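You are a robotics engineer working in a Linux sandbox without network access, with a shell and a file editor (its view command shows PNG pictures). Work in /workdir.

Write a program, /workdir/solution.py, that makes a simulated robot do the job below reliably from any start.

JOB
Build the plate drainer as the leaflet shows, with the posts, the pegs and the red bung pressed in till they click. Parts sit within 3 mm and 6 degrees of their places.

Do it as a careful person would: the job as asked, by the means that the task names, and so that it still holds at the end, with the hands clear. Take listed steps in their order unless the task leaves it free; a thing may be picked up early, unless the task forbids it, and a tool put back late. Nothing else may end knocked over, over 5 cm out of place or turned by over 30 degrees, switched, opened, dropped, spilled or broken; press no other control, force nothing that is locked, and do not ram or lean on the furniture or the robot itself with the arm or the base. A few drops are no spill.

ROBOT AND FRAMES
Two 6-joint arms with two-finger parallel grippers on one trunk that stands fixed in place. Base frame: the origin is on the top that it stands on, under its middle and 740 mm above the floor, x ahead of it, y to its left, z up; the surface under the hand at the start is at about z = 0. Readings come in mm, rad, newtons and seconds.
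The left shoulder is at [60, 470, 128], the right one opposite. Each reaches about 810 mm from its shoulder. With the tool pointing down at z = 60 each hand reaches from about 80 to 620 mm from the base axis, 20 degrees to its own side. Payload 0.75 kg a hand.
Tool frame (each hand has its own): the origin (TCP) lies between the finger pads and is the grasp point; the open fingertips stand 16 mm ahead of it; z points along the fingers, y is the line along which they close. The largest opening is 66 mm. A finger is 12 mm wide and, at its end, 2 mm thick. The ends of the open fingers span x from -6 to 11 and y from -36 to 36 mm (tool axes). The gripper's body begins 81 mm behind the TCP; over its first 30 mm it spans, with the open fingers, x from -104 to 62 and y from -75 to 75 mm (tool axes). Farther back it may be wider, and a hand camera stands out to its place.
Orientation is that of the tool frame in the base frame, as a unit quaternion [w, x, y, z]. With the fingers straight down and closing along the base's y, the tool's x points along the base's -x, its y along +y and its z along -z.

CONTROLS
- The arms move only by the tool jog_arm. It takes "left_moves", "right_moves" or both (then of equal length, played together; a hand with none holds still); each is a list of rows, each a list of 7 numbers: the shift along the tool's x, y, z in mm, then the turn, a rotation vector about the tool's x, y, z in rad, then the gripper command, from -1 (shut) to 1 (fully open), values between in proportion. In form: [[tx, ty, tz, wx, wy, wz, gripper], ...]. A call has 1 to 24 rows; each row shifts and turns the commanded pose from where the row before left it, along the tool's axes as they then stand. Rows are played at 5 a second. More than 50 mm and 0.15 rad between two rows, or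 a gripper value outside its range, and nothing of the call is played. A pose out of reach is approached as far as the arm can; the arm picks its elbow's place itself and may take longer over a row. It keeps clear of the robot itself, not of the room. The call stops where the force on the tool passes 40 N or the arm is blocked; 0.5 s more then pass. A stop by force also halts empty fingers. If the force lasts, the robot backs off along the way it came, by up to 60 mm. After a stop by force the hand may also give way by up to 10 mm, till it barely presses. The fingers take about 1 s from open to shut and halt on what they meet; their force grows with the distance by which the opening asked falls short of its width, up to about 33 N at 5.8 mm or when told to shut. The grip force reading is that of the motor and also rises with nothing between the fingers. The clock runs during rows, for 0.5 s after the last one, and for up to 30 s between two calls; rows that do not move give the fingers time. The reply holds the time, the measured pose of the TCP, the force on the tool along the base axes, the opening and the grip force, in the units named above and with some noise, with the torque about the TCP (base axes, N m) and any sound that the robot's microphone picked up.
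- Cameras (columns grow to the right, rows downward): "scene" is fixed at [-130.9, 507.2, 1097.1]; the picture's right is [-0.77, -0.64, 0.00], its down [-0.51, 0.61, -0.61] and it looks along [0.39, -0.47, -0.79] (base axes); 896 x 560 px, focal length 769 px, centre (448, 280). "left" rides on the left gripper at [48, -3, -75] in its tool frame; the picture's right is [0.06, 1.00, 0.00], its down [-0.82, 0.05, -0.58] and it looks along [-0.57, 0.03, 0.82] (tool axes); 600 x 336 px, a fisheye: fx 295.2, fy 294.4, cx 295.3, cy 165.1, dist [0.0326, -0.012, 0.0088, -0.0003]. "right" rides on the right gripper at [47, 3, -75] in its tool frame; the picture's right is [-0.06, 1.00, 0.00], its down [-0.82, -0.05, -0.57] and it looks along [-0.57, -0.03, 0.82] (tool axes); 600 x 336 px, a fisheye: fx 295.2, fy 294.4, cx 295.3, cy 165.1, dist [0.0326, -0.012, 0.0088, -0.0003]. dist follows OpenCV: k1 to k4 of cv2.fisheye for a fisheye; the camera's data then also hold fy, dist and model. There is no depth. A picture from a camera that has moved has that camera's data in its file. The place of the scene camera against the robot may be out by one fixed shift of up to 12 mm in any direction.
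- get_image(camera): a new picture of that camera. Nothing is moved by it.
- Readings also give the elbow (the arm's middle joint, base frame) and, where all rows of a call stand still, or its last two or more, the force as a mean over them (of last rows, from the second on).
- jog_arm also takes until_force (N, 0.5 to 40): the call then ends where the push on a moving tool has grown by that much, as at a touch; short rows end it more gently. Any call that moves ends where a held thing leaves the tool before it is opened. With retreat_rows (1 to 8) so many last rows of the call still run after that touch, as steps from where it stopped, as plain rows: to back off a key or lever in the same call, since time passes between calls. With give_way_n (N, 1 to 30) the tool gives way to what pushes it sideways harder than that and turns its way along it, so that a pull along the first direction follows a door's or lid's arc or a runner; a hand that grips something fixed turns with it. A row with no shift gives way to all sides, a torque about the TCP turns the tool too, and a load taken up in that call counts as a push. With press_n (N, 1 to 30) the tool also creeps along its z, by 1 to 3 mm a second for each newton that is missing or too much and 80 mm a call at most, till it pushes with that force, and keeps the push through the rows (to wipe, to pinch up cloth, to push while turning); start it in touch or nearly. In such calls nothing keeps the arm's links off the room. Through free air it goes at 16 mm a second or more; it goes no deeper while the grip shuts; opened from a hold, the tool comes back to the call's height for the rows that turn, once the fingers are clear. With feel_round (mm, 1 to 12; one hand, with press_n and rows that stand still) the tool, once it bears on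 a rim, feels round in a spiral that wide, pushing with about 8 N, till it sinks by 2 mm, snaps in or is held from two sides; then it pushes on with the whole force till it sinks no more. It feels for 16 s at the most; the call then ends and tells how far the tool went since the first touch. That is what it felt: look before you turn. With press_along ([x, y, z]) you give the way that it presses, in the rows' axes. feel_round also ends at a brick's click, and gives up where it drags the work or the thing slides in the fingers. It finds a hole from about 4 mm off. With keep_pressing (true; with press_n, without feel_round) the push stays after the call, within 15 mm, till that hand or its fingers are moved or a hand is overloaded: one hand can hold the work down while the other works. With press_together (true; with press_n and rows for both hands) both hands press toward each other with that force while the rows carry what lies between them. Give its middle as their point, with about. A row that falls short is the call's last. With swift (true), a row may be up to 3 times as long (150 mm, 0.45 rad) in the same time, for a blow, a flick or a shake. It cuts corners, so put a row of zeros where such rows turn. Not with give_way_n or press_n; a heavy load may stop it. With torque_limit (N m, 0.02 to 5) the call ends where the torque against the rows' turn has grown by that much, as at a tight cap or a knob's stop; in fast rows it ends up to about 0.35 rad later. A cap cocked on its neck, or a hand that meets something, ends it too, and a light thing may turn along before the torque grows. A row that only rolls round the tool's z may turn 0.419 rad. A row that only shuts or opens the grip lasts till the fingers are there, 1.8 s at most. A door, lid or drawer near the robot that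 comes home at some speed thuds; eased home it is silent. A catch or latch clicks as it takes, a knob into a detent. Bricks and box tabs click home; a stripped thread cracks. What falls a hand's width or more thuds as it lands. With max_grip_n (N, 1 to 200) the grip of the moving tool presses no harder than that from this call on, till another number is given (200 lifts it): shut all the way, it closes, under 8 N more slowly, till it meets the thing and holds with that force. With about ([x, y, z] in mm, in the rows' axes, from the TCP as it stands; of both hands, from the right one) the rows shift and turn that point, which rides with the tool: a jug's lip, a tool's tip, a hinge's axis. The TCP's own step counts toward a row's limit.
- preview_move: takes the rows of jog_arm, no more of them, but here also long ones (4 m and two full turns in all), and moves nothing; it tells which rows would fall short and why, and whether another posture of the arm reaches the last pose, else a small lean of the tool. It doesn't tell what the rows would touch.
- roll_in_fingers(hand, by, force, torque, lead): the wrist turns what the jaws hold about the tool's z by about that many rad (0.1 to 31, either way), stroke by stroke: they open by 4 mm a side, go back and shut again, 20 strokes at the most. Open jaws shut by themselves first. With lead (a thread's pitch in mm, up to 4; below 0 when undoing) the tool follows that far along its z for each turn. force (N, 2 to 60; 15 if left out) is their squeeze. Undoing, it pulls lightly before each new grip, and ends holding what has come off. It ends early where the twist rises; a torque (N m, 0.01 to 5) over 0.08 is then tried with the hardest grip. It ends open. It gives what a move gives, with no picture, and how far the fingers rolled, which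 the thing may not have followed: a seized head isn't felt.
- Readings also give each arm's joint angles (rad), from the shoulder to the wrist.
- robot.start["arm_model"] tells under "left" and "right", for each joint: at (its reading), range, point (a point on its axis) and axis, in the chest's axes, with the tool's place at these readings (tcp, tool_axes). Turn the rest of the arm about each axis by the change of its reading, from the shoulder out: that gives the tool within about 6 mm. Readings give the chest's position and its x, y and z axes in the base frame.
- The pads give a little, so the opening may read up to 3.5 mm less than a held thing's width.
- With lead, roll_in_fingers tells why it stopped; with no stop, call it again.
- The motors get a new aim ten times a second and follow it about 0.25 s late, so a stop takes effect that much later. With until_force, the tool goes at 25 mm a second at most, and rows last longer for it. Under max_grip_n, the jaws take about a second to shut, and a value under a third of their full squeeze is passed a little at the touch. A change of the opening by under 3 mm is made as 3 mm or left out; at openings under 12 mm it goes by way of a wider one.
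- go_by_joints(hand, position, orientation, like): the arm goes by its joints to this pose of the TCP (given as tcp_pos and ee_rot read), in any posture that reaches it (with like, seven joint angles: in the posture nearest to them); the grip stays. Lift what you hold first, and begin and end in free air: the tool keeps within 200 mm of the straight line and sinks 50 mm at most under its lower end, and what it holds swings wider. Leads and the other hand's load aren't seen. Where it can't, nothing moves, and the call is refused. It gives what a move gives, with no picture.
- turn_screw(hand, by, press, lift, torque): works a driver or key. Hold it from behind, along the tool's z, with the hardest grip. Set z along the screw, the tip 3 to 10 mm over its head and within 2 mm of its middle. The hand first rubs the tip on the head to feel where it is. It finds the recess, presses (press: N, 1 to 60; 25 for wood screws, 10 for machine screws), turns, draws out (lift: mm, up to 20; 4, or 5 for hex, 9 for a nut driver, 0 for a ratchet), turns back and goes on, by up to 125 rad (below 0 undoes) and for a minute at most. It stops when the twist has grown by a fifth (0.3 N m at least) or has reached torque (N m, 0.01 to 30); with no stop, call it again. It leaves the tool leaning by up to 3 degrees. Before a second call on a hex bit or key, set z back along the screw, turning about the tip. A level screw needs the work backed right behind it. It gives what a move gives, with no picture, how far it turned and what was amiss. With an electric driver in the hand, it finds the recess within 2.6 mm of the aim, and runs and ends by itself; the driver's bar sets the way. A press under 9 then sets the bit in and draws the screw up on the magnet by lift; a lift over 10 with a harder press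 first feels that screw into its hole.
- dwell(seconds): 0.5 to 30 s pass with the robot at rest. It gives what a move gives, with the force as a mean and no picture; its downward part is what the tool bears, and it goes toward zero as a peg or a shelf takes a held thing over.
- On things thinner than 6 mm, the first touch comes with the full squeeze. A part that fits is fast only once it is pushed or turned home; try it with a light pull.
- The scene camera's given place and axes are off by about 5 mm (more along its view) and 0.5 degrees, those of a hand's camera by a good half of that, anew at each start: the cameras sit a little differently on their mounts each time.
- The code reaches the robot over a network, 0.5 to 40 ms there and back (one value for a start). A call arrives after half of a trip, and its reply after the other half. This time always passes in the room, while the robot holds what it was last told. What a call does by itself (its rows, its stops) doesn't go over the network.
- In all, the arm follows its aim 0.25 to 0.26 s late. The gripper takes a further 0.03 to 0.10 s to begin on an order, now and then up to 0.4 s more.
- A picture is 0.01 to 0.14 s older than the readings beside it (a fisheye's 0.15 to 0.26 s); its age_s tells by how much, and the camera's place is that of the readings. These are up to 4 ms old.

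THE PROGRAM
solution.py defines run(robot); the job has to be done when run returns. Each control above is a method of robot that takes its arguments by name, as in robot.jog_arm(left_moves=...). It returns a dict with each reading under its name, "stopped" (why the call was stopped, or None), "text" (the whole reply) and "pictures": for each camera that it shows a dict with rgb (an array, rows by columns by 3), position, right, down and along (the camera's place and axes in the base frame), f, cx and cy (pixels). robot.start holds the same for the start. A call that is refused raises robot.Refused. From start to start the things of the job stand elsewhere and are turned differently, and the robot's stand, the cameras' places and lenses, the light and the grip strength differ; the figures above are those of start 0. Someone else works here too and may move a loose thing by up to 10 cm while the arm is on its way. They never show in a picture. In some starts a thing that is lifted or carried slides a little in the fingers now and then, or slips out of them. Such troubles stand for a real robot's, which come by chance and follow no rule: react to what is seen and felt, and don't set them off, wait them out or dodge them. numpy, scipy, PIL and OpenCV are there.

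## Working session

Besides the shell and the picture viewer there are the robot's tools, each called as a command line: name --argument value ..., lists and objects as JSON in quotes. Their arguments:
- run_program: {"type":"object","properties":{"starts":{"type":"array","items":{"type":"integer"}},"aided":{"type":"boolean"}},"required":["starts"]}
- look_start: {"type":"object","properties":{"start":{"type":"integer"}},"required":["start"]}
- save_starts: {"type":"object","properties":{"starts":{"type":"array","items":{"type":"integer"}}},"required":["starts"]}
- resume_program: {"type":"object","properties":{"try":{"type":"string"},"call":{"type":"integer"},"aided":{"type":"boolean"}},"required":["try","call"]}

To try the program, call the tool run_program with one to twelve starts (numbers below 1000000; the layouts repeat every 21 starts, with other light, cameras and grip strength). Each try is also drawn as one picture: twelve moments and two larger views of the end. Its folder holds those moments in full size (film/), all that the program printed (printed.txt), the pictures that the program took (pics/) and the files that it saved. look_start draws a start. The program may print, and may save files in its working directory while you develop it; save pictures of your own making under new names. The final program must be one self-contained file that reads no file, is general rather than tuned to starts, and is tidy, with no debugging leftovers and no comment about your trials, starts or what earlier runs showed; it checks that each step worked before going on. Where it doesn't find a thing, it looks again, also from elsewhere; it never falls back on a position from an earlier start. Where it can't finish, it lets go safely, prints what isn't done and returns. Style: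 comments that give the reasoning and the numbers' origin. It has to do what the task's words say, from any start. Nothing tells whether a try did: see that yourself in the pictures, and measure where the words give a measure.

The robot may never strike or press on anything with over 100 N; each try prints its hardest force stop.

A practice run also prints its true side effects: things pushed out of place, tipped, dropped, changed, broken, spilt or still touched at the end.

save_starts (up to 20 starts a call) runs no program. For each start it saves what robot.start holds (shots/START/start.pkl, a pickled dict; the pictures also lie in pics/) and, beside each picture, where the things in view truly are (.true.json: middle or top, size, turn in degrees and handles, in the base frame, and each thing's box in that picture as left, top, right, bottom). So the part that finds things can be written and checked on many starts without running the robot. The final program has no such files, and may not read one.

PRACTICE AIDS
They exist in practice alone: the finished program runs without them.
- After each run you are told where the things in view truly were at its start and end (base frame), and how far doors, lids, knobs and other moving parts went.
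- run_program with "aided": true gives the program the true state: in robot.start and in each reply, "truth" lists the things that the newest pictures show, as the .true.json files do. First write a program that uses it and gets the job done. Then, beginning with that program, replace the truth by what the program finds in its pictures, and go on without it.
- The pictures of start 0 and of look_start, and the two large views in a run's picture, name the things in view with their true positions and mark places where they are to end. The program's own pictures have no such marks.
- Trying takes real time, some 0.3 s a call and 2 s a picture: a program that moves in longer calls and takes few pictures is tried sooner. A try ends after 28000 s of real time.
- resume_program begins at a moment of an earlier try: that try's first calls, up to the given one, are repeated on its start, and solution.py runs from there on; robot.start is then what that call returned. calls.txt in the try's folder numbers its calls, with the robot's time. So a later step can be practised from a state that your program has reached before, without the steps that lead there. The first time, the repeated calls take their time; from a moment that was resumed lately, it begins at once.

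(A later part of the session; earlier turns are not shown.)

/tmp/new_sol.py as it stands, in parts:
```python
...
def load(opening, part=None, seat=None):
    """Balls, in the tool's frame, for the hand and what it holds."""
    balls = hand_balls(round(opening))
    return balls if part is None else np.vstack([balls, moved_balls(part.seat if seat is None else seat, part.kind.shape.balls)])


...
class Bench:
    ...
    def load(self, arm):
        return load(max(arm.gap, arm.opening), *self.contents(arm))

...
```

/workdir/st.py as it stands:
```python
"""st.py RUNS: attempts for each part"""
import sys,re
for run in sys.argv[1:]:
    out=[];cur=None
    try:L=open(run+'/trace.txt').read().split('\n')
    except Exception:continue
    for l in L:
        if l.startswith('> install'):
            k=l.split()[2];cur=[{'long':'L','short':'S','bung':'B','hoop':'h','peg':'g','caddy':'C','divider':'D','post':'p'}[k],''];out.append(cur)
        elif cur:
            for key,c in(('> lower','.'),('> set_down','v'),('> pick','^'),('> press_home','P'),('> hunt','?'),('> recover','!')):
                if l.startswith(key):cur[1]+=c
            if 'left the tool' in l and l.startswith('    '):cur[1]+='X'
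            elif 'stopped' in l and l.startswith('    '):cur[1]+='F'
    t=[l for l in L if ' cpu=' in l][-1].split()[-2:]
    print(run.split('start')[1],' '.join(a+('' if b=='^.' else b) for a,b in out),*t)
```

run_program --starts '[123,124,125,126,127,128,129,130,131,132,133,134]'

```text
start 123: the program ran to its end; ended at 1090 s after 836 calls; force stops 0; side effects: none; picture: runs/028_start123/film.png
truly, at the start (base frame, mm): drainer base middle [387.0, -252.0, 16.0], turned -89.0 degrees; plate hoop middle [317.0, 111.0, 52.0], turned -91.0 degrees; plate hoop middle [317.0, 81.0, 52.0], turned -91.0 degrees; plate hoop middle [317.0, 51.0, 52.0], turned -91.0 degrees; plate hoop middle [317.0, 21.0, 52.0], turned -91.0 degrees; plate hoop middle [316.0, -9.0, 52.0], turned -91.0 degrees; plate hoop middle [316.0, -39.0, 52.0], turned -90.0 degrees; spoon caddy middle [393.0, -544.0, 43.0], turned -15.0 degrees; caddy divider middle [318.0, 141.0, 81.0], turned -1.0 degrees; long rail middle [212.0, -164.0, 5.0], turned -83.0 degrees; short rail middle [436.0, 66.0, 5.0], turned -106.0 degrees; long rail middle [76.0, -253.0, 5.0], turned 124.0 degrees; short rail middle [531.0, 92.0, 5.0], turned 111.0 degrees; drain bung middle [201.0, 108.0, 13.0], turned -51.0 degrees; corner post middle [207.0, -502.0, 60.0], turned -53.0 degrees; corner post middle [234.0, -538.0, 60.0], turned -53.0 degrees
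truly, at the end (base frame, mm): drainer base middle [386.0, -252.0, 16.0], turned -89.0 degrees; plate hoop middle [387.0, -284.0, 56.0], turned -89.0 degrees; plate hoop middle [386.0, -260.0, 56.0], turned -89.0 degrees; plate hoop middle [386.0, -234.0, 56.0], turned -89.0 degrees; plate hoop middle [386.0, -209.0, 56.0], turned -89.0 degrees; plate hoop middle [385.0, -182.0, 56.0], turned -89.0 degrees; plate hoop middle [385.0, -157.0, 56.0], turned 91.0 degrees; spoon caddy middle [355.0, -342.0, 51.0], turned -89.0 degrees; caddy divider middle [355.0, -342.0, 61.0], turned 91.0 degrees; long rail middle [470.0, -250.0, 103.0], turned 91.0 degrees; short rail middle [384.0, -117.0, 113.0], turned -179.0 degrees; long rail middle [302.0, -253.0, 103.0], turned -89.0 degrees; short rail middle [388.0, -386.0, 113.0], turned 1.0 degrees; drain bung middle [384.0, -124.0, 22.0], turned -73.0 degrees; corner post middle [305.0, -387.0, 66.0], turned -13.0 degrees; corner post middle [300.0, -119.0, 66.0], turned 18.0 degrees
real 2017 rss 174 cpu 127

start 124: the program ran to its end; ended at 1104 s after 843 calls; force stops 0; side effects: none; picture: runs/028_start124/film.png
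truly, at the start (base frame, mm): drainer base middle [409.0, -186.0, 16.0], turned -84.0 degrees; plate hoop middle [320.0, 204.0, 52.0], turned -91.0 degrees; plate hoop middle [320.0, 174.0, 52.0], turned -91.0 degrees; plate hoop middle [319.0, 144.0, 52.0], turned -91.0 degrees; plate hoop middle [319.0, 114.0, 52.0], turned -91.0 degrees; plate hoop middle [318.0, 84.0, 52.0], turned -91.0 degrees; plate hoop middle [318.0, 54.0, 52.0], turned -91.0 degrees; spoon caddy middle [462.0, -416.0, 43.0], turned 120.0 degrees; caddy divider middle [321.0, 234.0, 81.0], turned -1.0 degrees; long rail middle [143.0, -108.0, 5.0], turned -89.0 degrees; short rail middle [614.0, 184.0, 5.0], turned -71.0 degrees; long rail middle [216.0, -303.0, 5.0], turned -87.0 degrees; short rail middle [537.0, 148.0, 5.0], turned -95.0 degrees; drain bung middle [450.0, 94.0, 13.0], turned -154.0 degrees; corner post middle [276.0, -382.0, 60.0], turned -89.0 degrees; corner post middle [277.0, -427.0, 60.0], turned -89.0 degrees
truly, at the end (base frame, mm): drainer base middle [408.0, -187.0, 16.0], turned -84.0 degrees; plate hoop middle [411.0, -221.0, 56.0], turned -84.0 degrees; plate hoop middle [408.0, -195.0, 56.0], turned -84.0 degrees; plate hoop middle [406.0, -169.0, 56.0], turned -84.0 degrees; plate hoop middle [403.0, -143.0, 56.0], turned -84.0 degrees; plate hoop middle [400.0, -118.0, 56.0], turned -84.0 degrees; plate hoop middle [397.0, -91.0, 56.0], turned -84.0 degrees; spoon caddy middle [386.0, -279.0, 51.0], turned 96.0 degrees; caddy divider middle [386.0, -279.0, 61.0], turned 96.0 degrees; long rail middle [491.0, -178.0, 103.0], turned -84.0 degrees; short rail middle [422.0, -321.0, 113.0], turned 6.0 degrees; long rail middle [324.0, -197.0, 103.0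], turned -84.0 degrees; short rail middle [393.0, -53.0, 113.0], turned 6.0 degrees; drain bung middle [393.0, -59.0, 22.0], turned -174.0 degrees; corner post middle [506.0, -311.0, 66.0], turned 142.0 degrees; corner post middle [339.0, -330.0, 66.0], turned -53.0 degrees
real 2019 rss 176 cpu 145

start 125: the program ran to its end; ended at 1088 s after 815 calls; force stops 0; side effects: none; picture: runs/028_start125/film.png
truly, at the start (base frame, mm): drainer base middle [395.0, -194.0, 16.0], turned -89.0 degrees; plate hoop middle [352.0, 174.0, 52.0], turned -93.0 degrees; plate hoop middle [350.0, 144.0, 52.0], turned -93.0 degrees; plate hoop middle [349.0, 114.0, 52.0], turned -93.0 degrees; plate hoop middle [348.0, 84.0, 52.0], turned -93.0 degrees; plate hoop middle [346.0, 54.0, 52.0], turned -93.0 degrees; plate hoop middle [345.0, 24.0, 52.0], turned -93.0 degrees; spoon caddy middle [542.0, -516.0, 43.0], turned -4.0 degrees; caddy divider middle [353.0, 204.0, 81.0], turned -3.0 degrees; long rail middle [239.0, -109.0, 5.0], turned -96.0 degrees; short rail middle [454.0, 152.0, 5.0], turned -89.0 degrees; long rail middle [128.0, -127.0, 5.0], turned -109.0 degrees; short rail middle [622.0, 151.0, 5.0], turned 140.0 degrees; drain bung middle [148.0, 240.0, 13.0], turned -26.0 degrees; corner post middle [240.0, -400.0, 60.0], turned -87.0 degrees; corner post middle [242.0, -445.0, 60.0], turned -87.0 degrees
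truly, at the end (base frame, mm): drainer base middle [421.0, -180.0, 16.0], turned -98.0 degrees; plate hoop middle [416.0, -214.0, 56.0], turned -98.0 degrees; plate hoop middle [420.0, -188.0, 56.0], turned -98.0 degrees; plate hoop middle [424.0, -161.0, 56.0], turned -98.0 degrees; plate hoop middle [427.0, -137.0, 56.0], turned -98.0 degrees; plate hoop middle [431.0, -110.0, 56.0], turned -98.0 degrees; plate hoop middle [435.0, -84.0, 56.0], turned 82.0 degrees; spoon caddy middle [377.0, -265.0, 51.0], turned -98.0 degrees; caddy divider middle [377.0, -265.0, 61.0], turned 82.0 degrees; long rail middle [505.0, -192.0, 103.0], turned -98.0 degrees; short rail middle [439.0, -48.0, 113.0], turned -8.0 degrees; long rail middle [338.0, -168.0, 103.0], turned -98.0 degrees; short rail middle [402.0, -313.0, 113.0], turned 172.0 degrees; drain bung middle [438.0, -53.0, 22.0], turned 93.0 degrees; corner post middle [319.0, -301.0, 66.0], turned 172.0 degrees; corner post middle [356.0, -36.0, 66.0], turned -83.0 degrees
real 2000 rss 172 cpu 125

start 126: the program ran to its end; ended at 1021 s after 779 calls; force stops 0; side effects: none; picture: runs/028_start126/film.png
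truly, at the start (base frame, mm): drainer base middle [411.0, -190.0, 16.0], turned -86.0 degrees; plate hoop middle [358.0, 160.0, 52.0], turned -92.0 degrees; plate hoop middle [357.0, 130.0, 52.0], turned -92.0 degrees; plate hoop middle [356.0, 100.0, 52.0], turned -92.0 degrees; plate hoop middle [355.0, 70.0, 52.0], turned -92.0 degrees; plate hoop middle [354.0, 40.0, 52.0], turned -92.0 degrees; plate hoop middle [353.0, 10.0, 52.0], turned -92.0 degrees; spoon caddy middle [456.0, -456.0, 43.0], turned -56.0 degrees; caddy divider middle [359.0, 190.0, 81.0], turned -2.0 degrees; long rail middle [153.0, -71.0, 5.0], turned 76.0 degrees; short rail middle [383.0, 251.0, 5.0], turned -6.0 degrees; long rail middle [226.0, -340.0, 5.0], turned -90.0 degrees; short rail middle [476.0, 90.0, 5.0], turned -91.0 degrees; drain bung middle [625.0, 110.0, 13.0], turned -159.0 degrees; corner post middle [279.0, -411.0, 60.0], turned -65.0 degrees; corner post middle [298.0, -452.0, 60.0], turned -65.0 degrees
truly, at the end (base frame, mm): drainer base middle [410.0, -191.0, 16.0], turned -86.0 degrees; plate hoop middle [412.0, -225.0, 56.0], turned -86.0 degrees; plate hoop middle [410.0, -199.0, 56.0], turned -86.0 degrees; plate hoop middle [409.0, -173.0, 56.0], turned -86.0 degrees; plate hoop middle [407.0, -147.0, 56.0], turned -86.0 degrees; plate hoop middle [405.0, -121.0, 56.0], turned -86.0 degrees; plate hoop middle [403.0, -95.0, 56.0], turned -86.0 degrees; spoon caddy middle [385.0, -284.0, 51.0], turned -86.0 degrees; caddy divider middle [386.0, -284.0, 61.0], turned 94.0 degrees; long rail middle [494.0, -185.0, 103.0], turned 94.0 degrees; short rail middle [420.0, -324.0, 113.0], turned -176.0 degrees; long rail middle [326.0, -198.0, 103.0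], turned -86.0 degrees; short rail middle [400.0, -57.0, 113.0], turned 4.0 degrees; drain bung middle [400.0, -63.0, 22.0], turned -151.0 degrees; corner post middle [504.0, -318.0, 66.0], turned -146.0 degrees; corner post middle [484.0, -51.0, 66.0], turned -146.0 degrees
real 1838 rss 173 cpu 119

start 127: the program ran to its end; ended at 1177 s after 880 calls; force stops 0; side effects: none; picture: runs/028_start127/film.png
truly, at the start (base frame, mm): drainer base middle [404.0, -223.0, 16.0], turned -90.0 degrees; plate hoop middle [401.0, 131.0, 52.0], turned -110.0 degrees; plate hoop middle [391.0, 103.0, 52.0], turned -110.0 degrees; plate hoop middle [381.0, 75.0, 52.0], turned -110.0 degrees; plate hoop middle [370.0, 47.0, 52.0], turned -110.0 degrees; plate hoop middle [360.0, 19.0, 52.0], turned -110.0 degrees; plate hoop middle [350.0, -10.0, 52.0], turned -110.0 degrees; spoon caddy middle [451.0, -516.0, 43.0], turned -106.0 degrees; caddy divider middle [411.0, 160.0, 81.0], turned -20.0 degrees; long rail middle [135.0, -191.0, 5.0], turned 56.0 degrees; short rail middle [248.0, 49.0, 5.0], turned -95.0 degrees; long rail middle [316.0, -603.0, 5.0], turned -9.0 degrees; short rail middle [500.0, 77.0, 5.0], turned -88.0 degrees; drain bung middle [575.0, 170.0, 13.0], turned -70.0 degrees; corner post middle [206.0, -451.0, 60.0], turned -57.0 degrees; corner post middle [230.0, -489.0, 60.0], turned -57.0 degrees
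truly, at the end (base frame, mm): drainer base middle [405.0, -226.0, 16.0], turned -90.0 degrees; plate hoop middle [405.0, -260.0, 56.0], turned -90.0 degrees; plate hoop middle [405.0, -232.0, 56.0], turned -90.0 degrees; plate hoop middle [405.0, -208.0, 56.0], turned -90.0 degrees; plate hoop middle [406.0, -182.0, 56.0], turned -90.0 degrees; plate hoop middle [406.0, -156.0, 56.0], turned -90.0 degrees; plate hoop middle [406.0, -130.0, 56.0], turned 90.0 degrees; spoon caddy middle [373.0, -315.0, 51.0], turned -90.0 degrees; caddy divider middle [373.0, -314.0, 61.0], turned -90.0 degrees; long rail middle [489.0, -226.0, 103.0], turned -90.0 degrees; short rail middle [406.0, -92.0, 113.0], turned 180.0 degrees; long rail middle [321.0, -225.0, 103.0], turned -90.0 degrees; short rail middle [405.0, -359.0, 113.0], turned 180.0 degrees; drain bung middle [406.0, -98.0, 22.0], turned -105.0 degrees; corner post middle [321.0, -359.0, 66.0], turned -15.0 degrees; corner post middle [489.0, -360.0, 66.0], turned -59.0 degrees
Fitting a short rail: the short rail is not where it was seen.
real 2048 rss 260 cpu 162

start 128: the program ran to its end; ended at 1028 s after 754 calls; force stops 0; side effects: none; picture: runs/028_start128/film.png
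truly, at the start (base frame, mm): drainer base middle [410.0, -184.0, 16.0], turned -90.0 degrees; plate hoop middle [342.0, 186.0, 52.0], turned -84.0 degrees; plate hoop middle [345.0, 156.0, 52.0], turned -84.0 degrees; plate hoop middle [348.0, 126.0, 52.0], turned -84.0 degrees; plate hoop middle [351.0, 96.0, 52.0], turned -84.0 degrees; plate hoop middle [354.0, 66.0, 52.0], turned -84.0 degrees; plate hoop middle [357.0, 36.0, 52.0], turned -84.0 degrees; spoon caddy middle [457.0, -514.0, 43.0], turned 180.0 degrees; caddy divider middle [339.0, 216.0, 81.0], turned 6.0 degrees; long rail middle [228.0, 126.0, 5.0], turned 98.0 degrees; short rail middle [440.0, 156.0, 5.0], turned -89.0 degrees; long rail middle [208.0, -228.0, 5.0], turned 79.0 degrees; short rail middle [495.0, 173.0, 5.0], turned -85.0 degrees; drain bung middle [117.0, -61.0, 13.0], turned -78.0 degrees; corner post middle [260.0, -424.0, 60.0], turned -95.0 degrees; corner post middle [256.0, -469.0, 60.0], turned -95.0 degrees
truly, at the end (base frame, mm): drainer base middle [410.0, -185.0, 16.0], turned -90.0 degrees; plate hoop middle [410.0, -218.0, 56.0], turned -90.0 degrees; plate hoop middle [410.0, -191.0, 56.0], turned -90.0 degrees; plate hoop middle [409.0, -167.0, 56.0], turned -89.0 degrees; plate hoop middle [410.0, -141.0, 56.0], turned -90.0 degrees; plate hoop middle [409.0, -113.0, 56.0], turned -90.0 degrees; plate hoop middle [409.0, -88.0, 56.0], turned -90.0 degrees; spoon caddy middle [378.0, -274.0, 51.0], turned 90.0 degrees; caddy divider middle [379.0, -274.0, 61.0], turned 90.0 degrees; long rail middle [326.0, -185.0, 103.0], turned 90.0 degrees; short rail middle [411.0, -318.0, 113.0], turned -180.0 degrees; long rail middle [494.0, -184.0, 103.0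], turned -90.0 degrees; short rail middle [410.0, -50.0, 113.0], turned 0.0 degrees; drain bung middle [409.0, -57.0, 22.0], turned 23.0 degrees; corner post middle [325.0, -51.0, 66.0], turned -135.0 degrees; corner post middle [326.0, -319.0, 66.0], turned -59.0 degrees
real 1838 rss 172 cpu 112

start 129: the program ran to its end; ended at 1029 s after 763 calls; force stops 0; side effects: none; picture: runs/028_start129/film.png
truly, at the start (base frame, mm): drainer base middle [397.0, -180.0, 16.0], turned -81.0 degrees; plate hoop middle [344.0, 192.0, 52.0], turned -97.0 degrees; plate hoop middle [340.0, 162.0, 52.0], turned -97.0 degrees; plate hoop middle [337.0, 133.0, 52.0], turned -97.0 degrees; plate hoop middle [333.0, 103.0, 52.0], turned -97.0 degrees; plate hoop middle [329.0, 73.0, 52.0], turned -97.0 degrees; plate hoop middle [326.0, 43.0, 52.0], turned -97.0 degrees; spoon caddy middle [468.0, -448.0, 43.0], turned -99.0 degrees; caddy divider middle [347.0, 222.0, 81.0], turned -7.0 degrees; long rail middle [230.0, -6.0, 5.0], turned -95.0 degrees; short rail middle [127.0, 226.0, 5.0], turned -143.0 degrees; long rail middle [107.0, -179.0, 5.0], turned 73.0 degrees; short rail middle [588.0, 134.0, 5.0], turned -175.0 degrees; drain bung middle [166.0, 5.0, 13.0], turned -39.0 degrees; corner post middle [334.0, -396.0, 60.0], turned -110.0 degrees; corner post middle [319.0, -439.0, 60.0], turned -110.0 degrees
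truly, at the end (base frame, mm): drainer base middle [397.0, -180.0, 16.0], turned -81.0 degrees; plate hoop middle [402.0, -214.0, 56.0], turned -81.0 degrees; plate hoop middle [398.0, -188.0, 56.0], turned -81.0 degrees; plate hoop middle [394.0, -162.0, 56.0], turned -81.0 degrees; plate hoop middle [390.0, -137.0, 56.0], turned -81.0 degrees; plate hoop middle [386.0, -111.0, 56.0], turned -81.0 degrees; plate hoop middle [382.0, -86.0, 56.0], turned -81.0 degrees; spoon caddy middle [380.0, -274.0, 51.0], turned -81.0 degrees; caddy divider middle [380.0, -274.0, 61.0], turned -81.0 degrees; long rail middle [314.0, -193.0, 103.0], turned 99.0 degrees; short rail middle [375.0, -48.0, 113.0], turned -171.0 degrees; long rail middle [480.0, -167.0, 103.0], turned -81.0 degrees; short rail middle [418.0, -313.0, 113.0], turned -171.0 degrees; drain bung middle [377.0, -54.0, 22.0], turned 34.0 degrees; corner post middle [335.0, -326.0, 66.0], turned 40.0 degrees; corner post middle [293.0, -61.0, 66.0], turned 9.0 degrees
real 1846 rss 169 cpu 124

start 130: the program ran to its end; ended at 1569 s after 989 calls; force stops 0; side effects: none; picture: runs/028_start130/film.png
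truly, at the start (base frame, mm): drainer base middle [409.0, -158.0, 16.0], turned -93.0 degrees; plate hoop middle [289.0, 186.0, 52.0], turned -82.0 degrees; plate hoop middle [293.0, 156.0, 52.0], turned -82.0 degrees; plate hoop middle [297.0, 126.0, 52.0], turned -82.0 degrees; plate hoop middle [301.0, 97.0, 52.0], turned -82.0 degrees; plate hoop middle [305.0, 67.0, 52.0], turned -82.0 degrees; plate hoop middle [309.0, 37.0, 52.0], turned -82.0 degrees; spoon caddy middle [429.0, -413.0, 43.0], turned -14.0 degrees; caddy divider middle [285.0, 216.0, 81.0], turned 8.0 degrees; long rail middle [161.0, -245.0, 5.0], turned -103.0 degrees; short rail middle [446.0, 134.0, 5.0], turned -91.0 degrees; long rail middle [366.0, -535.0, 5.0], turned -2.0 degrees; short rail middle [631.0, 123.0, 5.0], turned 28.0 degrees; drain bung middle [162.0, 39.0, 13.0], turned 54.0 degrees; corner post middle [281.0, -358.0, 60.0], turned -91.0 degrees; corner post middle [280.0, -403.0, 60.0], turned -91.0 degrees
truly, at the end (base frame, mm): drainer base middle [410.0, -157.0, 16.0], turned -94.0 degrees; plate hoop middle [407.0, -191.0, 56.0], turned -94.0 degrees; plate hoop middle [409.0, -165.0, 56.0], turned -94.0 degrees; plate hoop middle [411.0, -139.0, 56.0], turned -94.0 degrees; plate hoop middle [413.0, -113.0, 56.0], turned -94.0 degrees; plate hoop middle [415.0, -86.0, 56.0], turned -94.0 degrees; plate hoop middle [417.0, -61.0, 56.0], turned -94.0 degrees; spoon caddy middle [373.0, -244.0, 51.0], turned 86.0 degrees; caddy divider middle [374.0, -244.0, 61.0], turned 86.0 degrees; long rail middle [494.0, -162.0, 103.0], turned 86.0 degrees; short rail middle [420.0, -23.0, 113.0], turned -4.0 degrees; long rail middle [327.0, -151.0, 103.0], turned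 86.0 degrees; short rail middle [641.0, 53.0, 5.0], turned 5.0 degrees; drain bung middle [419.0, -29.0, 22.0], turned 20.0 degrees; corner post middle [485.0, -296.0, 66.0], turned -139.0 degrees; corner post middle [335.0, -17.0, 66.0], turned -154.0 degrees
Fitting a short rail: the short rail is not where it was seen.
Fitting a short rail: the short rail can't be brought to its seat.
Fitting a short rail: the short rail is out of reach.
Fitting a short rail: the short rail is out of reach.
Fitting a short rail: the short rail is out of reach.
Fitting a short rail: the short rail is out of reach.
Fitting a short rail: the short rail is out of reach.
Fitting a short rail: the short rail is out of reach.
Fitting a short rail: the short rail is out of reach.
Fitting a short rail: the short rail is out of reach.
Not done, since the short rail is out of reach. Still to be fitted: short rail (1).
real 2783 rss 266 cpu 539

start 131: the program ran to its end; ended at 1080 s after 842 calls; force stops 1, the hardest at 40 N; side effects: none; picture: runs/028_start131/film.png
truly, at the start (base frame, mm): drainer base middle [372.0, -153.0, 16.0], turned -94.0 degrees; plate hoop middle [331.0, 218.0, 52.0], turned -93.0 degrees; plate hoop middle [330.0, 188.0, 52.0], turned -93.0 degrees; plate hoop middle [329.0, 158.0, 52.0], turned -93.0 degrees; plate hoop middle [327.0, 128.0, 52.0], turned -93.0 degrees; plate hoop middle [326.0, 98.0, 52.0], turned -93.0 degrees; plate hoop middle [324.0, 68.0, 52.0], turned -93.0 degrees; spoon caddy middle [424.0, -416.0, 43.0], turned -160.0 degrees; caddy divider middle [333.0, 248.0, 81.0], turned -3.0 degrees; long rail middle [226.0, -10.0, 5.0], turned -90.0 degrees; short rail middle [441.0, 225.0, 5.0], turned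 86.0 degrees; long rail middle [72.0, -224.0, 5.0], turned -143.0 degrees; short rail middle [525.0, 147.0, 5.0], turned -83.0 degrees; drain bung middle [103.0, -38.0, 13.0], turned -173.0 degrees; corner post middle [264.0, -413.0, 60.0], turned -118.0 degrees; corner post middle [243.0, -453.0, 60.0], turned -118.0 degrees
truly, at the end (base frame, mm): drainer base middle [371.0, -153.0, 16.0], turned -94.0 degrees; plate hoop middle [369.0, -187.0, 56.0], turned -94.0 degrees; plate hoop middle [370.0, -161.0, 56.0], turned -94.0 degrees; plate hoop middle [372.0, -135.0, 56.0], turned -93.0 degrees; plate hoop middle [374.0, -110.0, 56.0], turned -94.0 degrees; plate hoop middle [375.0, -84.0, 56.0], turned -94.0 degrees; plate hoop middle [378.0, -57.0, 56.0], turned -94.0 degrees; spoon caddy middle [333.0, -241.0, 51.0], turned -94.0 degrees; caddy divider middle [333.0, -240.0, 61.0], turned -94.0 degrees; long rail middle [287.0, -148.0, 103.0], turned -94.0 degrees; short rail middle [380.0, -20.0, 113.0], turned -4.0 degrees; long rail middle [454.0, -159.0, 103.0], turned 86.0 degrees; short rail middle [363.0, -288.0, 113.0], turned -4.0 degrees; drain bung middle [379.0, -26.0, 22.0], turned -115.0 degrees; corner post middle [296.0, -14.0, 66.0], turned -124.0 degrees; corner post middle [446.0, -293.0, 66.0], turned 161.0 degrees
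Fitting a bung: the right arm stopped in row 2 (right hand): the force on the tool passed its limit at 40 N (the readings are from after the stop); the commanded pose is now the measured one.
real 2027 rss 171 cpu 134

start 132: the program ran to its end; ended at 1070 s after 766 calls; force stops 0; side effects: none; picture: runs/028_start132/film.png
truly, at the start (base frame, mm): drainer base middle [399.0, -177.0, 16.0], turned -88.0 degrees; plate hoop middle [344.0, 174.0, 52.0], turned -66.0 degrees; plate hoop middle [356.0, 146.0, 52.0], turned -66.0 degrees; plate hoop middle [368.0, 119.0, 52.0], turned -66.0 degrees; plate hoop middle [380.0, 91.0, 52.0], turned -66.0 degrees; plate hoop middle [392.0, 64.0, 52.0], turned -66.0 degrees; plate hoop middle [405.0, 36.0, 52.0], turned -66.0 degrees; spoon caddy middle [567.0, -481.0, 43.0], turned 74.0 degrees; caddy divider middle [332.0, 201.0, 81.0], turned 24.0 degrees; long rail middle [233.0, -36.0, 5.0], turned -87.0 degrees; short rail middle [98.0, 222.0, 5.0], turned -19.0 degrees; long rail middle [130.0, -221.0, 5.0], turned 103.0 degrees; short rail middle [608.0, 153.0, 5.0], turned 118.0 degrees; drain bung middle [156.0, 37.0, 13.0], turned 52.0 degrees; corner post middle [213.0, -304.0, 60.0], turned -91.0 degrees; corner post middle [212.0, -349.0, 60.0], turned -91.0 degrees
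truly, at the end (base frame, mm): drainer base middle [399.0, -177.0, 16.0], turned -88.0 degrees; plate hoop middle [400.0, -211.0, 56.0], turned -88.0 degrees; plate hoop middle [399.0, -185.0, 56.0], turned -88.0 degrees; plate hoop middle [398.0, -159.0, 56.0], turned -88.0 degrees; plate hoop middle [397.0, -133.0, 56.0], turned -88.0 degrees; plate hoop middle [396.0, -107.0, 56.0], turned -88.0 degrees; plate hoop middle [395.0, -79.0, 56.0], turned -88.0 degrees; spoon caddy middle [371.0, -267.0, 51.0], turned 92.0 degrees; caddy divider middle [371.0, -267.0, 61.0], turned 92.0 degrees; long rail middle [314.0, -181.0, 103.0], turned -88.0 degrees; short rail middle [393.0, -43.0, 113.0], turned -178.0 degrees; long rail middle [483.0, -174.0, 103.0], turned -88.0 degrees; short rail middle [404.0, -311.0, 113.0], turned -178.0 degrees; drain bung middle [394.0, -49.0, 22.0], turned -180.0 degrees; corner post middle [320.0, -314.0, 66.0], turned 148.0 degrees; corner post middle [488.0, -308.0, 66.0], turned -88.0 degrees
real 1900 rss 169 cpu 119

start 133: the program ran to its end; ended at 1126 s after 855 calls; force stops 0; side effects: none; picture: runs/028_start133/film.png
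truly, at the start (base frame, mm): drainer base middle [410.0, -186.0, 16.0], turned -87.0 degrees; plate hoop middle [321.0, 191.0, 52.0], turned -93.0 degrees; plate hoop middle [320.0, 161.0, 52.0], turned -93.0 degrees; plate hoop middle [318.0, 131.0, 52.0], turned -93.0 degrees; plate hoop middle [316.0, 101.0, 52.0], turned -93.0 degrees; plate hoop middle [315.0, 71.0, 52.0], turned -93.0 degrees; plate hoop middle [313.0, 41.0, 52.0], turned -93.0 degrees; spoon caddy middle [501.0, -505.0, 43.0], turned -174.0 degrees; caddy divider middle [323.0, 221.0, 81.0], turned -3.0 degrees; long rail middle [160.0, 106.0, 5.0], turned 88.0 degrees; short rail middle [425.0, 143.0, 5.0], turned 86.0 degrees; long rail middle [121.0, -232.0, 5.0], turned 89.0 degrees; short rail middle [501.0, 153.0, 5.0], turned -74.0 degrees; drain bung middle [235.0, -39.0, 13.0], turned 2.0 degrees; corner post middle [343.0, -414.0, 60.0], turned -93.0 degrees; corner post middle [341.0, -459.0, 60.0], turned -93.0 degrees
truly, at the end (base frame, mm): drainer base middle [410.0, -187.0, 16.0], turned -87.0 degrees; plate hoop middle [412.0, -220.0, 56.0], turned -87.0 degrees; plate hoop middle [410.0, -193.0, 56.0], turned -87.0 degrees; plate hoop middle [409.0, -169.0, 56.0], turned -87.0 degrees; plate hoop middle [407.0, -143.0, 56.0], turned -87.0 degrees; plate hoop middle [406.0, -117.0, 56.0], turned -87.0 degrees; plate hoop middle [404.0, -91.0, 56.0], turned -87.0 degrees; spoon caddy middle [383.0, -278.0, 51.0], turned 93.0 degrees; caddy divider middle [383.0, -277.0, 61.0], turned -88.0 degrees; long rail middle [493.0, -182.0, 103.0], turned 93.0 degrees; short rail middle [403.0, -52.0, 113.0], turned 3.0 degrees; long rail middle [326.0, -191.0, 103.0], turned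 -87.0 degrees; short rail middle [417.0, -320.0, 113.0], turned -177.0 degrees; drain bung middle [403.0, -59.0, 22.0], turned 40.0 degrees; corner post middle [502.0, -316.0, 66.0], turned -117.0 degrees; corner post middle [486.0, -48.0, 66.0], turned -146.0 degrees
Fitting a short rail: the right arm stopped in row 10 (right hand): the held thing left the tool; the commanded pose is now the measured one.
real 2007 rss 263 cpu 147

start 134: the program ran to its end; ended at 1117 s after 848 calls; force stops 0; side effects: none; picture: runs/028_start134/film.png
truly, at the start (base frame, mm): drainer base middle [385.0, -185.0, 16.0], turned -83.0 degrees; plate hoop middle [326.0, 167.0, 52.0], turned -90.0 degrees; plate hoop middle [326.0, 137.0, 52.0], turned -90.0 degrees; plate hoop middle [326.0, 107.0, 52.0], turned -90.0 degrees; plate hoop middle [326.0, 77.0, 52.0], turned -90.0 degrees; plate hoop middle [327.0, 47.0, 52.0], turned -90.0 degrees; plate hoop middle [327.0, 17.0, 52.0], turned -90.0 degrees; spoon caddy middle [511.0, -493.0, 43.0], turned -101.0 degrees; caddy divider middle [326.0, 197.0, 81.0], turned 0.0 degrees; long rail middle [155.0, 148.0, 5.0], turned 79.0 degrees; short rail middle [482.0, 164.0, 5.0], turned -116.0 degrees; long rail middle [106.0, -190.0, 5.0], turned 118.0 degrees; short rail middle [610.0, 167.0, 5.0], turned 106.0 degrees; drain bung middle [252.0, 269.0, 13.0], turned 165.0 degrees; corner post middle [197.0, -381.0, 60.0], turned -91.0 degrees; corner post middle [196.0, -426.0, 60.0], turned -91.0 degrees
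truly, at the end (base frame, mm): drainer base middle [388.0, -185.0, 16.0], turned -84.0 degrees; plate hoop middle [392.0, -217.0, 56.0], turned -84.0 degrees; plate hoop middle [389.0, -191.0, 56.0], turned -84.0 degrees; plate hoop middle [386.0, -167.0, 56.0], turned -84.0 degrees; plate hoop middle [383.0, -140.0, 56.0], turned -84.0 degrees; plate hoop middle [380.0, -116.0, 56.0], turned -84.0 degrees; plate hoop middle [378.0, -90.0, 56.0], turned 97.0 degrees; spoon caddy middle [366.0, -278.0, 51.0], turned -84.0 degrees; caddy divider middle [365.0, -278.0, 61.0], turned 96.0 degrees; long rail middle [305.0, -194.0, 103.0], turned 96.0 degrees; short rail middle [374.0, -52.0, 113.0], turned 6.0 degrees; long rail middle [472.0, -175.0, 103.0], turned 96.0 degrees; short rail middle [403.0, -318.0, 113.0], turned -174.0 degrees; drain bung middle [374.0, -57.0, 22.0], turned -109.0 degrees; corner post middle [320.0, -328.0, 66.0], turned 159.0 degrees; corner post middle [487.0, -309.0, 66.0], turned 172.0 degrees
real 2084 rss 171 cpu 116
```

```bash
cd /workdir && python3 st.py runs/028* ; grep -n "^>\|^!\|^<" runs/028_start130/trace.txt | awk '/install short rail/{c++} c>=2' | cut -c1-170 | grep -v "rummage\|watch" | head -60
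```

```text
123 B h h h h h h g g C D^^...... p p p p L L S S^v^. t=1085.0 cpu=126
124 B^.. h h h h h h g g C D^^. p p p p L L S^v^.. S^v^. t=1098.5 cpu=144
125 B h h h h h h g g C^.. D^^. p p p p L L S^v^. S^v^. t=1082.3 cpu=125
126 B h h h h h h g g^... C D^^. p p p p L L S S^v^. t=1015.8 cpu=118
127 B h h h h h h g g C D^^... p p p p L L^v^. S S^v^!?^v^. t=1171.0 cpu=162
128 B h h h h h h g g C D^^. p p p p L L S S^v^. t=1022.6 cpu=111
129 B h h h h h h g g C D^^. p p p p L L S^v^. S^v^. t=1024.2 cpu=123
130 B h h h h h h g g C D^^. p p p p L L^v^. S S^!??????!??!!!!!!!! t=1535.8 cpu=539
131 B^F!^. h h h h h h g g C D^^.... p p p p L L S^.. S^v^. t=1074.8 cpu=134
132 B h h h h h h^^. g g C D^^. p p p p L L S S^v^. t=1065.3 cpu=118
133 B^.... h h h h h h g g C D^^. p p p p L L^.. S^X!?^^. S^v^. t=1120.6 cpu=146
134 B h h h h h h g g C D^^...... p p p p L L S S^v^. t=1111.9 cpu=116
845:> install short rail #742 t=982.0 cpu=128
846:> pick left short rail grasp[70]  #742 t=982.0 cpu=129
847:> reach_for left short rail grasp[70]  #743 t=987.4 cpu=129
849:< reach_for [-0.62 -0.49 -0.2  -0.   -0.    0.  ]
850:> confirm short rail #753 t=999.2 cpu=129
854:< confirm False
855:!  pick the short rail is not where it was seen
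856:> recover #760 t=1008.3 cpu=130
857:> hunt short rail #760 t=1008.3 cpu=130
870:> reach_for left short rail grasp[]  #776 t=1042.2 cpu=178
873:< reach_for [-0.82 -1.09 -0.56 -0.   -0.    0.  ]
874:> hunt short rail #791 t=1087.9 cpu=179
887:> reach_for left short rail grasp[]  #808 t=1125.2 cpu=225
889:< reach_for [ 0.55 -0.4  -0.76  0.    0.    0.  ]
890:> hunt short rail #819 t=1167.8 cpu=225
903:> reach_for left short rail grasp[]  #836 t=1208.5 cpu=265
905:< reach_for [-7.1  -0.16 -1.14 -0.01 -0.02 -0.  ]
906:> hunt short rail #852 t=1246.5 cpu=265
919:> reach_for left short rail grasp[]  #869 t=1275.6 cpu=293
921:< reach_for [-0.21  0.09 -0.78  0.   -0.01 -0.  ]
922:> hunt short rail #880 t=1305.6 cpu=294
935:> reach_for left short rail grasp[]  #897 t=1335.9 cpu=321
937:< reach_for [-1.87  0.37 -1.11  0.   -0.01 -0.  ]
938:> hunt short rail #910 t=1369.4 cpu=322
951:> reach_for left short rail grasp[]  #927 t=1396.9 cpu=349
953:< reach_for [-2.39  1.36 -1.29 -0.01 -0.01 -0.  ]
954:> recover #942 t=1430.5 cpu=349
955:> hunt short rail #942 t=1430.5 cpu=350
968:> reach_for left short rail grasp[]  #959 t=1461.6 cpu=382
970:< reach_for [-0.7   1.34 -1.09 -0.   -0.   -0.  ]
971:> hunt short rail #972 t=1498.6 cpu=382
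984:> recover #989 t=1535.8 cpu=432
985:> recover #989 t=1535.8 cpu=447
986:> recover #989 t=1535.8 cpu=463
987:> recover #989 t=1535.8 cpu=477
988:> recover #989 t=1535.8 cpu=492
989:> recover #989 t=1535.8 cpu=507
990:> recover #989 t=1535.8 cpu=523
991:> recover #989 t=1535.8 cpu=539
992:!  install the short rail is out of reach
```

View /workdir/runs/028_start130/film.png

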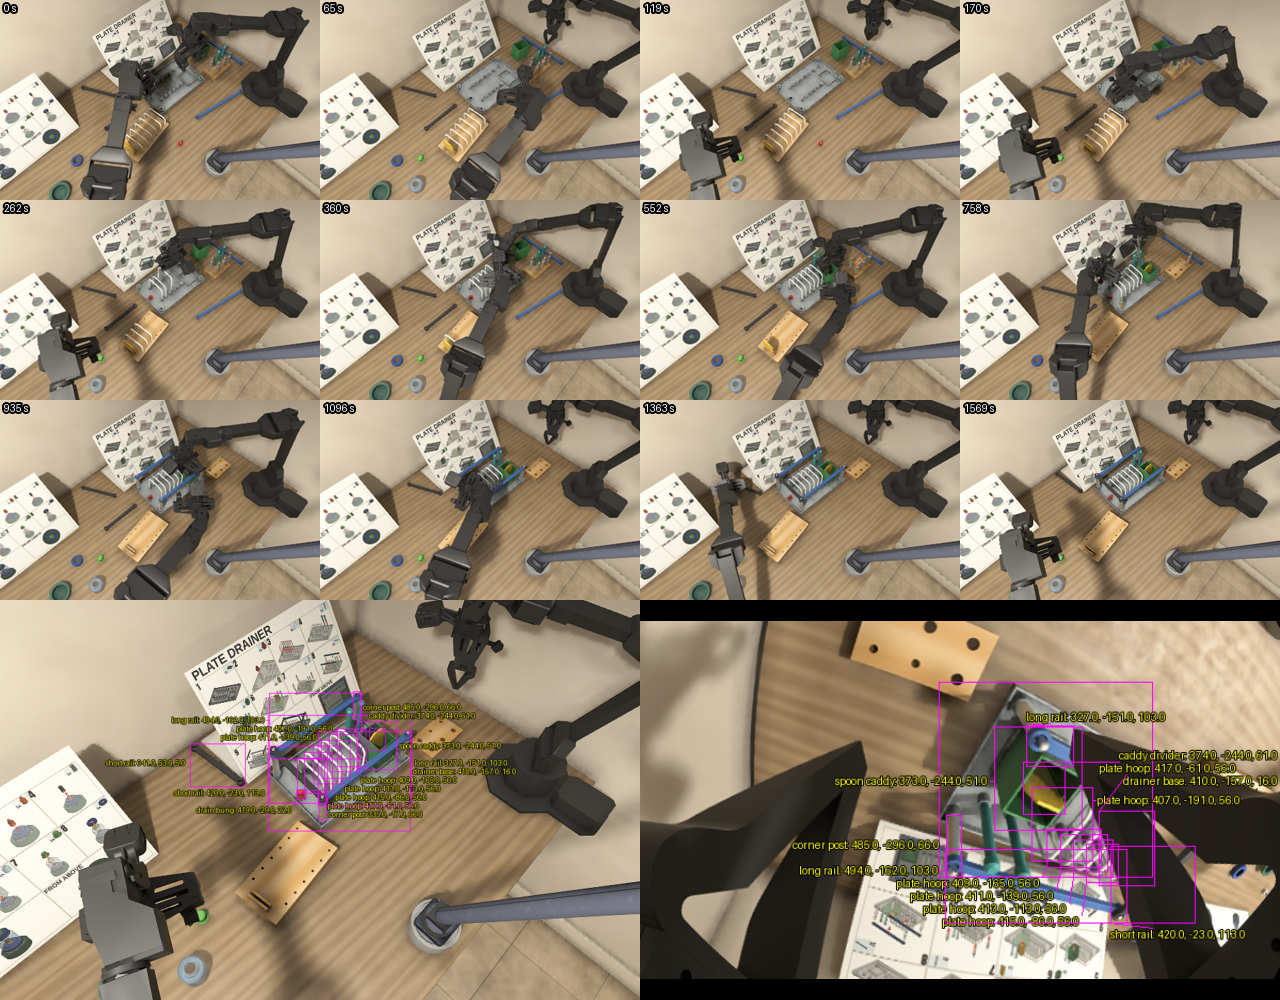

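```bash
cd /workdir && sed -n 845,872p runs/028_start130/trace.txt | cut -c1-150; cat rp.py; cat > t43.py <<'EOF'
import pickle,glob,numpy as np
np.set_printoptions(suppress=True,precision=1)
last=None
for f in sorted(glob.glob('runs/028_start130/ov/*.pkl')):
    n=int(f[-8:-4])
    if n<740: continue
    d=pickle.load(open(f,'rb'))
    r=[t for t in d['things'] if t[0]=='short rail' and t[1][2,3]<50]
    p=r[0][1]
    s=(p[:3,3].round(0).tolist(),round(np.degrees(np.arctan2(p[1,0],p[0,0]))))
    if s!=last: print(n,s)
    last=s
print([(t[0],t[1][:3,3].round(0),round(np.degrees(np.arctan2(t[1][1,0],t[1][0,0])))) for t in d['things'] if t[0] in('leaflet','room','base','stand')])
EOF
python3 t43.py
```

```text
> install short rail #742 t=982.0 cpu=128
> pick left short rail grasp[70]  #742 t=982.0 cpu=129
> reach_for left short rail grasp[70]  #743 t=987.4 cpu=129
   [745] l short rail n=94 s=0.70 [ 2.  -0.3  0.5] [ 0.  -0.1  0.2] 
< reach_for [-0.62 -0.49 -0.2  -0.   -0.    0.  ]
> confirm short rail #753 t=999.2 cpu=129
   [755] l short rail n=193 s=0.34 [-0.2  8.1  8.1] [-0.8 -0.7 -0.1] REJECTED
   [757] l short rail n=209 s=0.36 [ 0.3 14.1  7.2] [0.4 0.8 1. ] REJECTED
   [759] l short rail n=188 s=0.37 [1.4 5.1 6.9] [-0.7 -1.2 -1.4] REJECTED
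< confirm False
!  pick the short rail is not where it was seen
> recover #760 t=1008.3 cpu=130
> hunt short rail #760 t=1008.3 cpu=130
> rummage short rail   #768 t=1017.1 cpu=132
   [761] l short rail n=137 s=0.75 [-0.8  1.3 -0.6] [-4.4  1.8 -1.1] 
   [763] l short rail n=199 s=0.68 [ 0.5 -0.1  0.7] [-4.9  1.3 -1.1] 
   [765] l short rail n=202 s=0.65 [-0.8 -3.3  2. ] [-5.1  1.4 -1.1] 
   [767] l short rail n=146 s=0.62 [-0.   2.2  1.8] [-4.8  1.3 -1. ] 
< rummage True
> rummage short rail   #776 t=1042.2 cpu=151
   [769] l short rail n=152 s=0.79 [ 0.2 -0.1  0.9] [-3.6  0.   0.1] 
   [771] l short rail n=203 s=0.68 [-1.6  0.1 -0.8] [-3.3  0.6 -0.2] 
   [773] l short rail n=194 s=0.74 [-0.2  0.2 -0.2] [-3.5  0.2  0. ] 
   [775] l short rail n=202 s=0.73 [-0.  -0.4  0.1] [-3.6  0.  -0. ] 
< rummage True
> reach_for left short rail grasp[]  #776 t=1042.2 cpu=178
   [778] l short rail n=146 s=0.75 [-2.6 -3.6 -2. ] [ 0.5  0.3 -0.6] 
   [780] l short rail n=149 s=0.72 [-0.   2.1  0.1] [ 0.4 -0.3  0.5] 
"""rp.py RUN n1 n2 ... : replays a run's own program on its recorded replies; saves the builder just before call n."""
import pickle,sys,os,io,cv2,numpy as np
def tables(ns):
    K={v.name:v for v in ns.values() if isinstance(v,ns['Kind'])}
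    T={('K',n):k for n,k in K.items()}
    for n,k in K.items():
        for f in('grasps','offers','presses'):
            for i,g in enumerate(getattr(k,f)):T['G',n,f,i]=g
    for n,v in ns.items():
        if isinstance(v,type) and v.__module__==ns['Kind'].__module__:T['C',n]=v
    return T
def save(B,ns,path):
    ids={id(v):k for k,v in tables(ns).items()};ids[id(B.left.robot)]=('R',)
    class P(pickle.Pickler):
        def persistent_id(s,o):return ids.get(id(o))
    keep=[a.last_photo for a in B.arms]
    for a in B.arms:a.last_photo=None
    P(open(path,'wb')).dump(B)
    for a,p in zip(B.arms,keep):a.last_photo=p
def restore(run,n,ns,robot=None):
    T=tables(ns);T['R',]=robot
    class U(pickle.Unpickler):
        def persistent_load(s,k):return T[tuple(k)]
    return U(open(f'/workdir/{run}/state_{n}.pkl','rb')).load()
class Done(BaseException):pass
class Replay:
    class Refused(Exception):pass
    def __init__(s,run,hook=None,at=0):
        s.run=run;s.rec=pickle.load(open(run+'/log.pkl','rb'));s.i=at;s.hook=hook
        s.start=dict(s.rec[0][2]);s.start['pictures']={c:dict(p,rgb=cv2.imread(f'{run}/pics/000_{c}.png')[...,::-1]) for c,p in s.start['pictures'].items()}
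    def __getattr__(s,name):
        def f(**k):
            s.i+=1
            if s.hook:s.hook(s.i)
            if s.i>=len(s.rec):raise Done
            n,kk,o=s.rec[s.i]
            if n!=name or set(kk)!=set(k):print('diverged at',s.i);raise Done
            o=dict(o);o['pictures']={c:dict(p,rgb=cv2.imread(f'{s.run}/im/{s.i:04d}_{c}.png')[...,::-1]) for c,p in o['pictures'].items()}
            return o
        return f
if __name__=='__main__':
    run=os.path.abspath(sys.argv[1]);ns={'__name__':'sol'};stops=list(map(int,sys.argv[2:]));exec(open(run+'/solution.py').read(),ns);box=[]
    init=ns['Builder'].__init__
    def init2(B,r):init(B,r);box.append(B)
    ns['Builder'].__init__=init2
    def hook(i):
        if i in stops:save(box[0],ns,f'{run}/state_{i}.pkl');print('saved',i,flush=True)
        if i>=max(stops):raise Done
    os.makedirs('/tmp/rp%d'%os.getpid());os.chdir('/tmp/rp%d'%os.getpid())
    ns['Rec'].__getattr__=lambda s,n:(lambda **k:(lambda o:(s.log.append((n,k,s._strip(o))),o)[1])(getattr(s._r,n)(**k)))
    ns['snap']=lambda *a:None
    try:ns['run'](Replay(run,hook))
    except Done:pass
740 ([638.0, 119.0, 0.0], -152)
745 ([637.0, 118.0, 0.0], -152)
761 ([624.0, 90.0, 2.0], 28)
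769 ([627.0, 90.0, 0.0], 29)
778 ([626.0, 88.0, -1.0], 28)
780 ([625.0, 89.0, -1.0], 29)
793 ([628.0, 88.0, 0.0], 26)
801 ([628.0, 87.0, 0.0], -154)
810 ([628.0, 86.0, 0.0], -154)
821 ([634.0, 87.0, 0.0], -156)
829 ([633.0, 85.0, -0.0], -157)
838 ([634.0, 85.0, -2.0], -156)
854 ([633.0, 87.0, 2.0], -157)
862 ([634.0, 85.0, 0.0], 24)
871 ([636.0, 86.0, -0.0], 24)
882 ([635.0, 83.0, 0.0], -159)
890 ([635.0, 81.0, 0.0], 21)
899 ([634.0, 79.0, 0.0], 20)
912 ([635.0, 77.0, 0.0], 18)
920 ([634.0, 75.0, 0.0], -162)
929 ([634.0, 75.0, -1.0], -161)
944 ([641.0, 64.0, 2.0], 15)
952 ([643.0, 64.0, 0.0], -165)
961 ([642.0, 64.0, 0.0], -164)
974 ([647.0, 49.0, 0.0], 5)
982 ([647.0, 48.0, 0.0], -175)
[('base', array([ 415., -161.,    0.]), -94), ('room', array([ 749., -592.,    0.]), 0), ('leaflet', array([ 549., -174.,    0.]), 0), ('leaflet', array([550., 513.,   0.]), 0), ('stand', array([303., 109.,   0.]), -82)]
```

```bash
cd /workdir && timeout 570 python3 rp.py runs/028_start130 776 808 836 2>&1 | tail -3; ls runs/028_start130/*.pkl
```

```text
diverged at 579
real 126 rss 179 cpu 129
runs/028_start130/log.pkl
```

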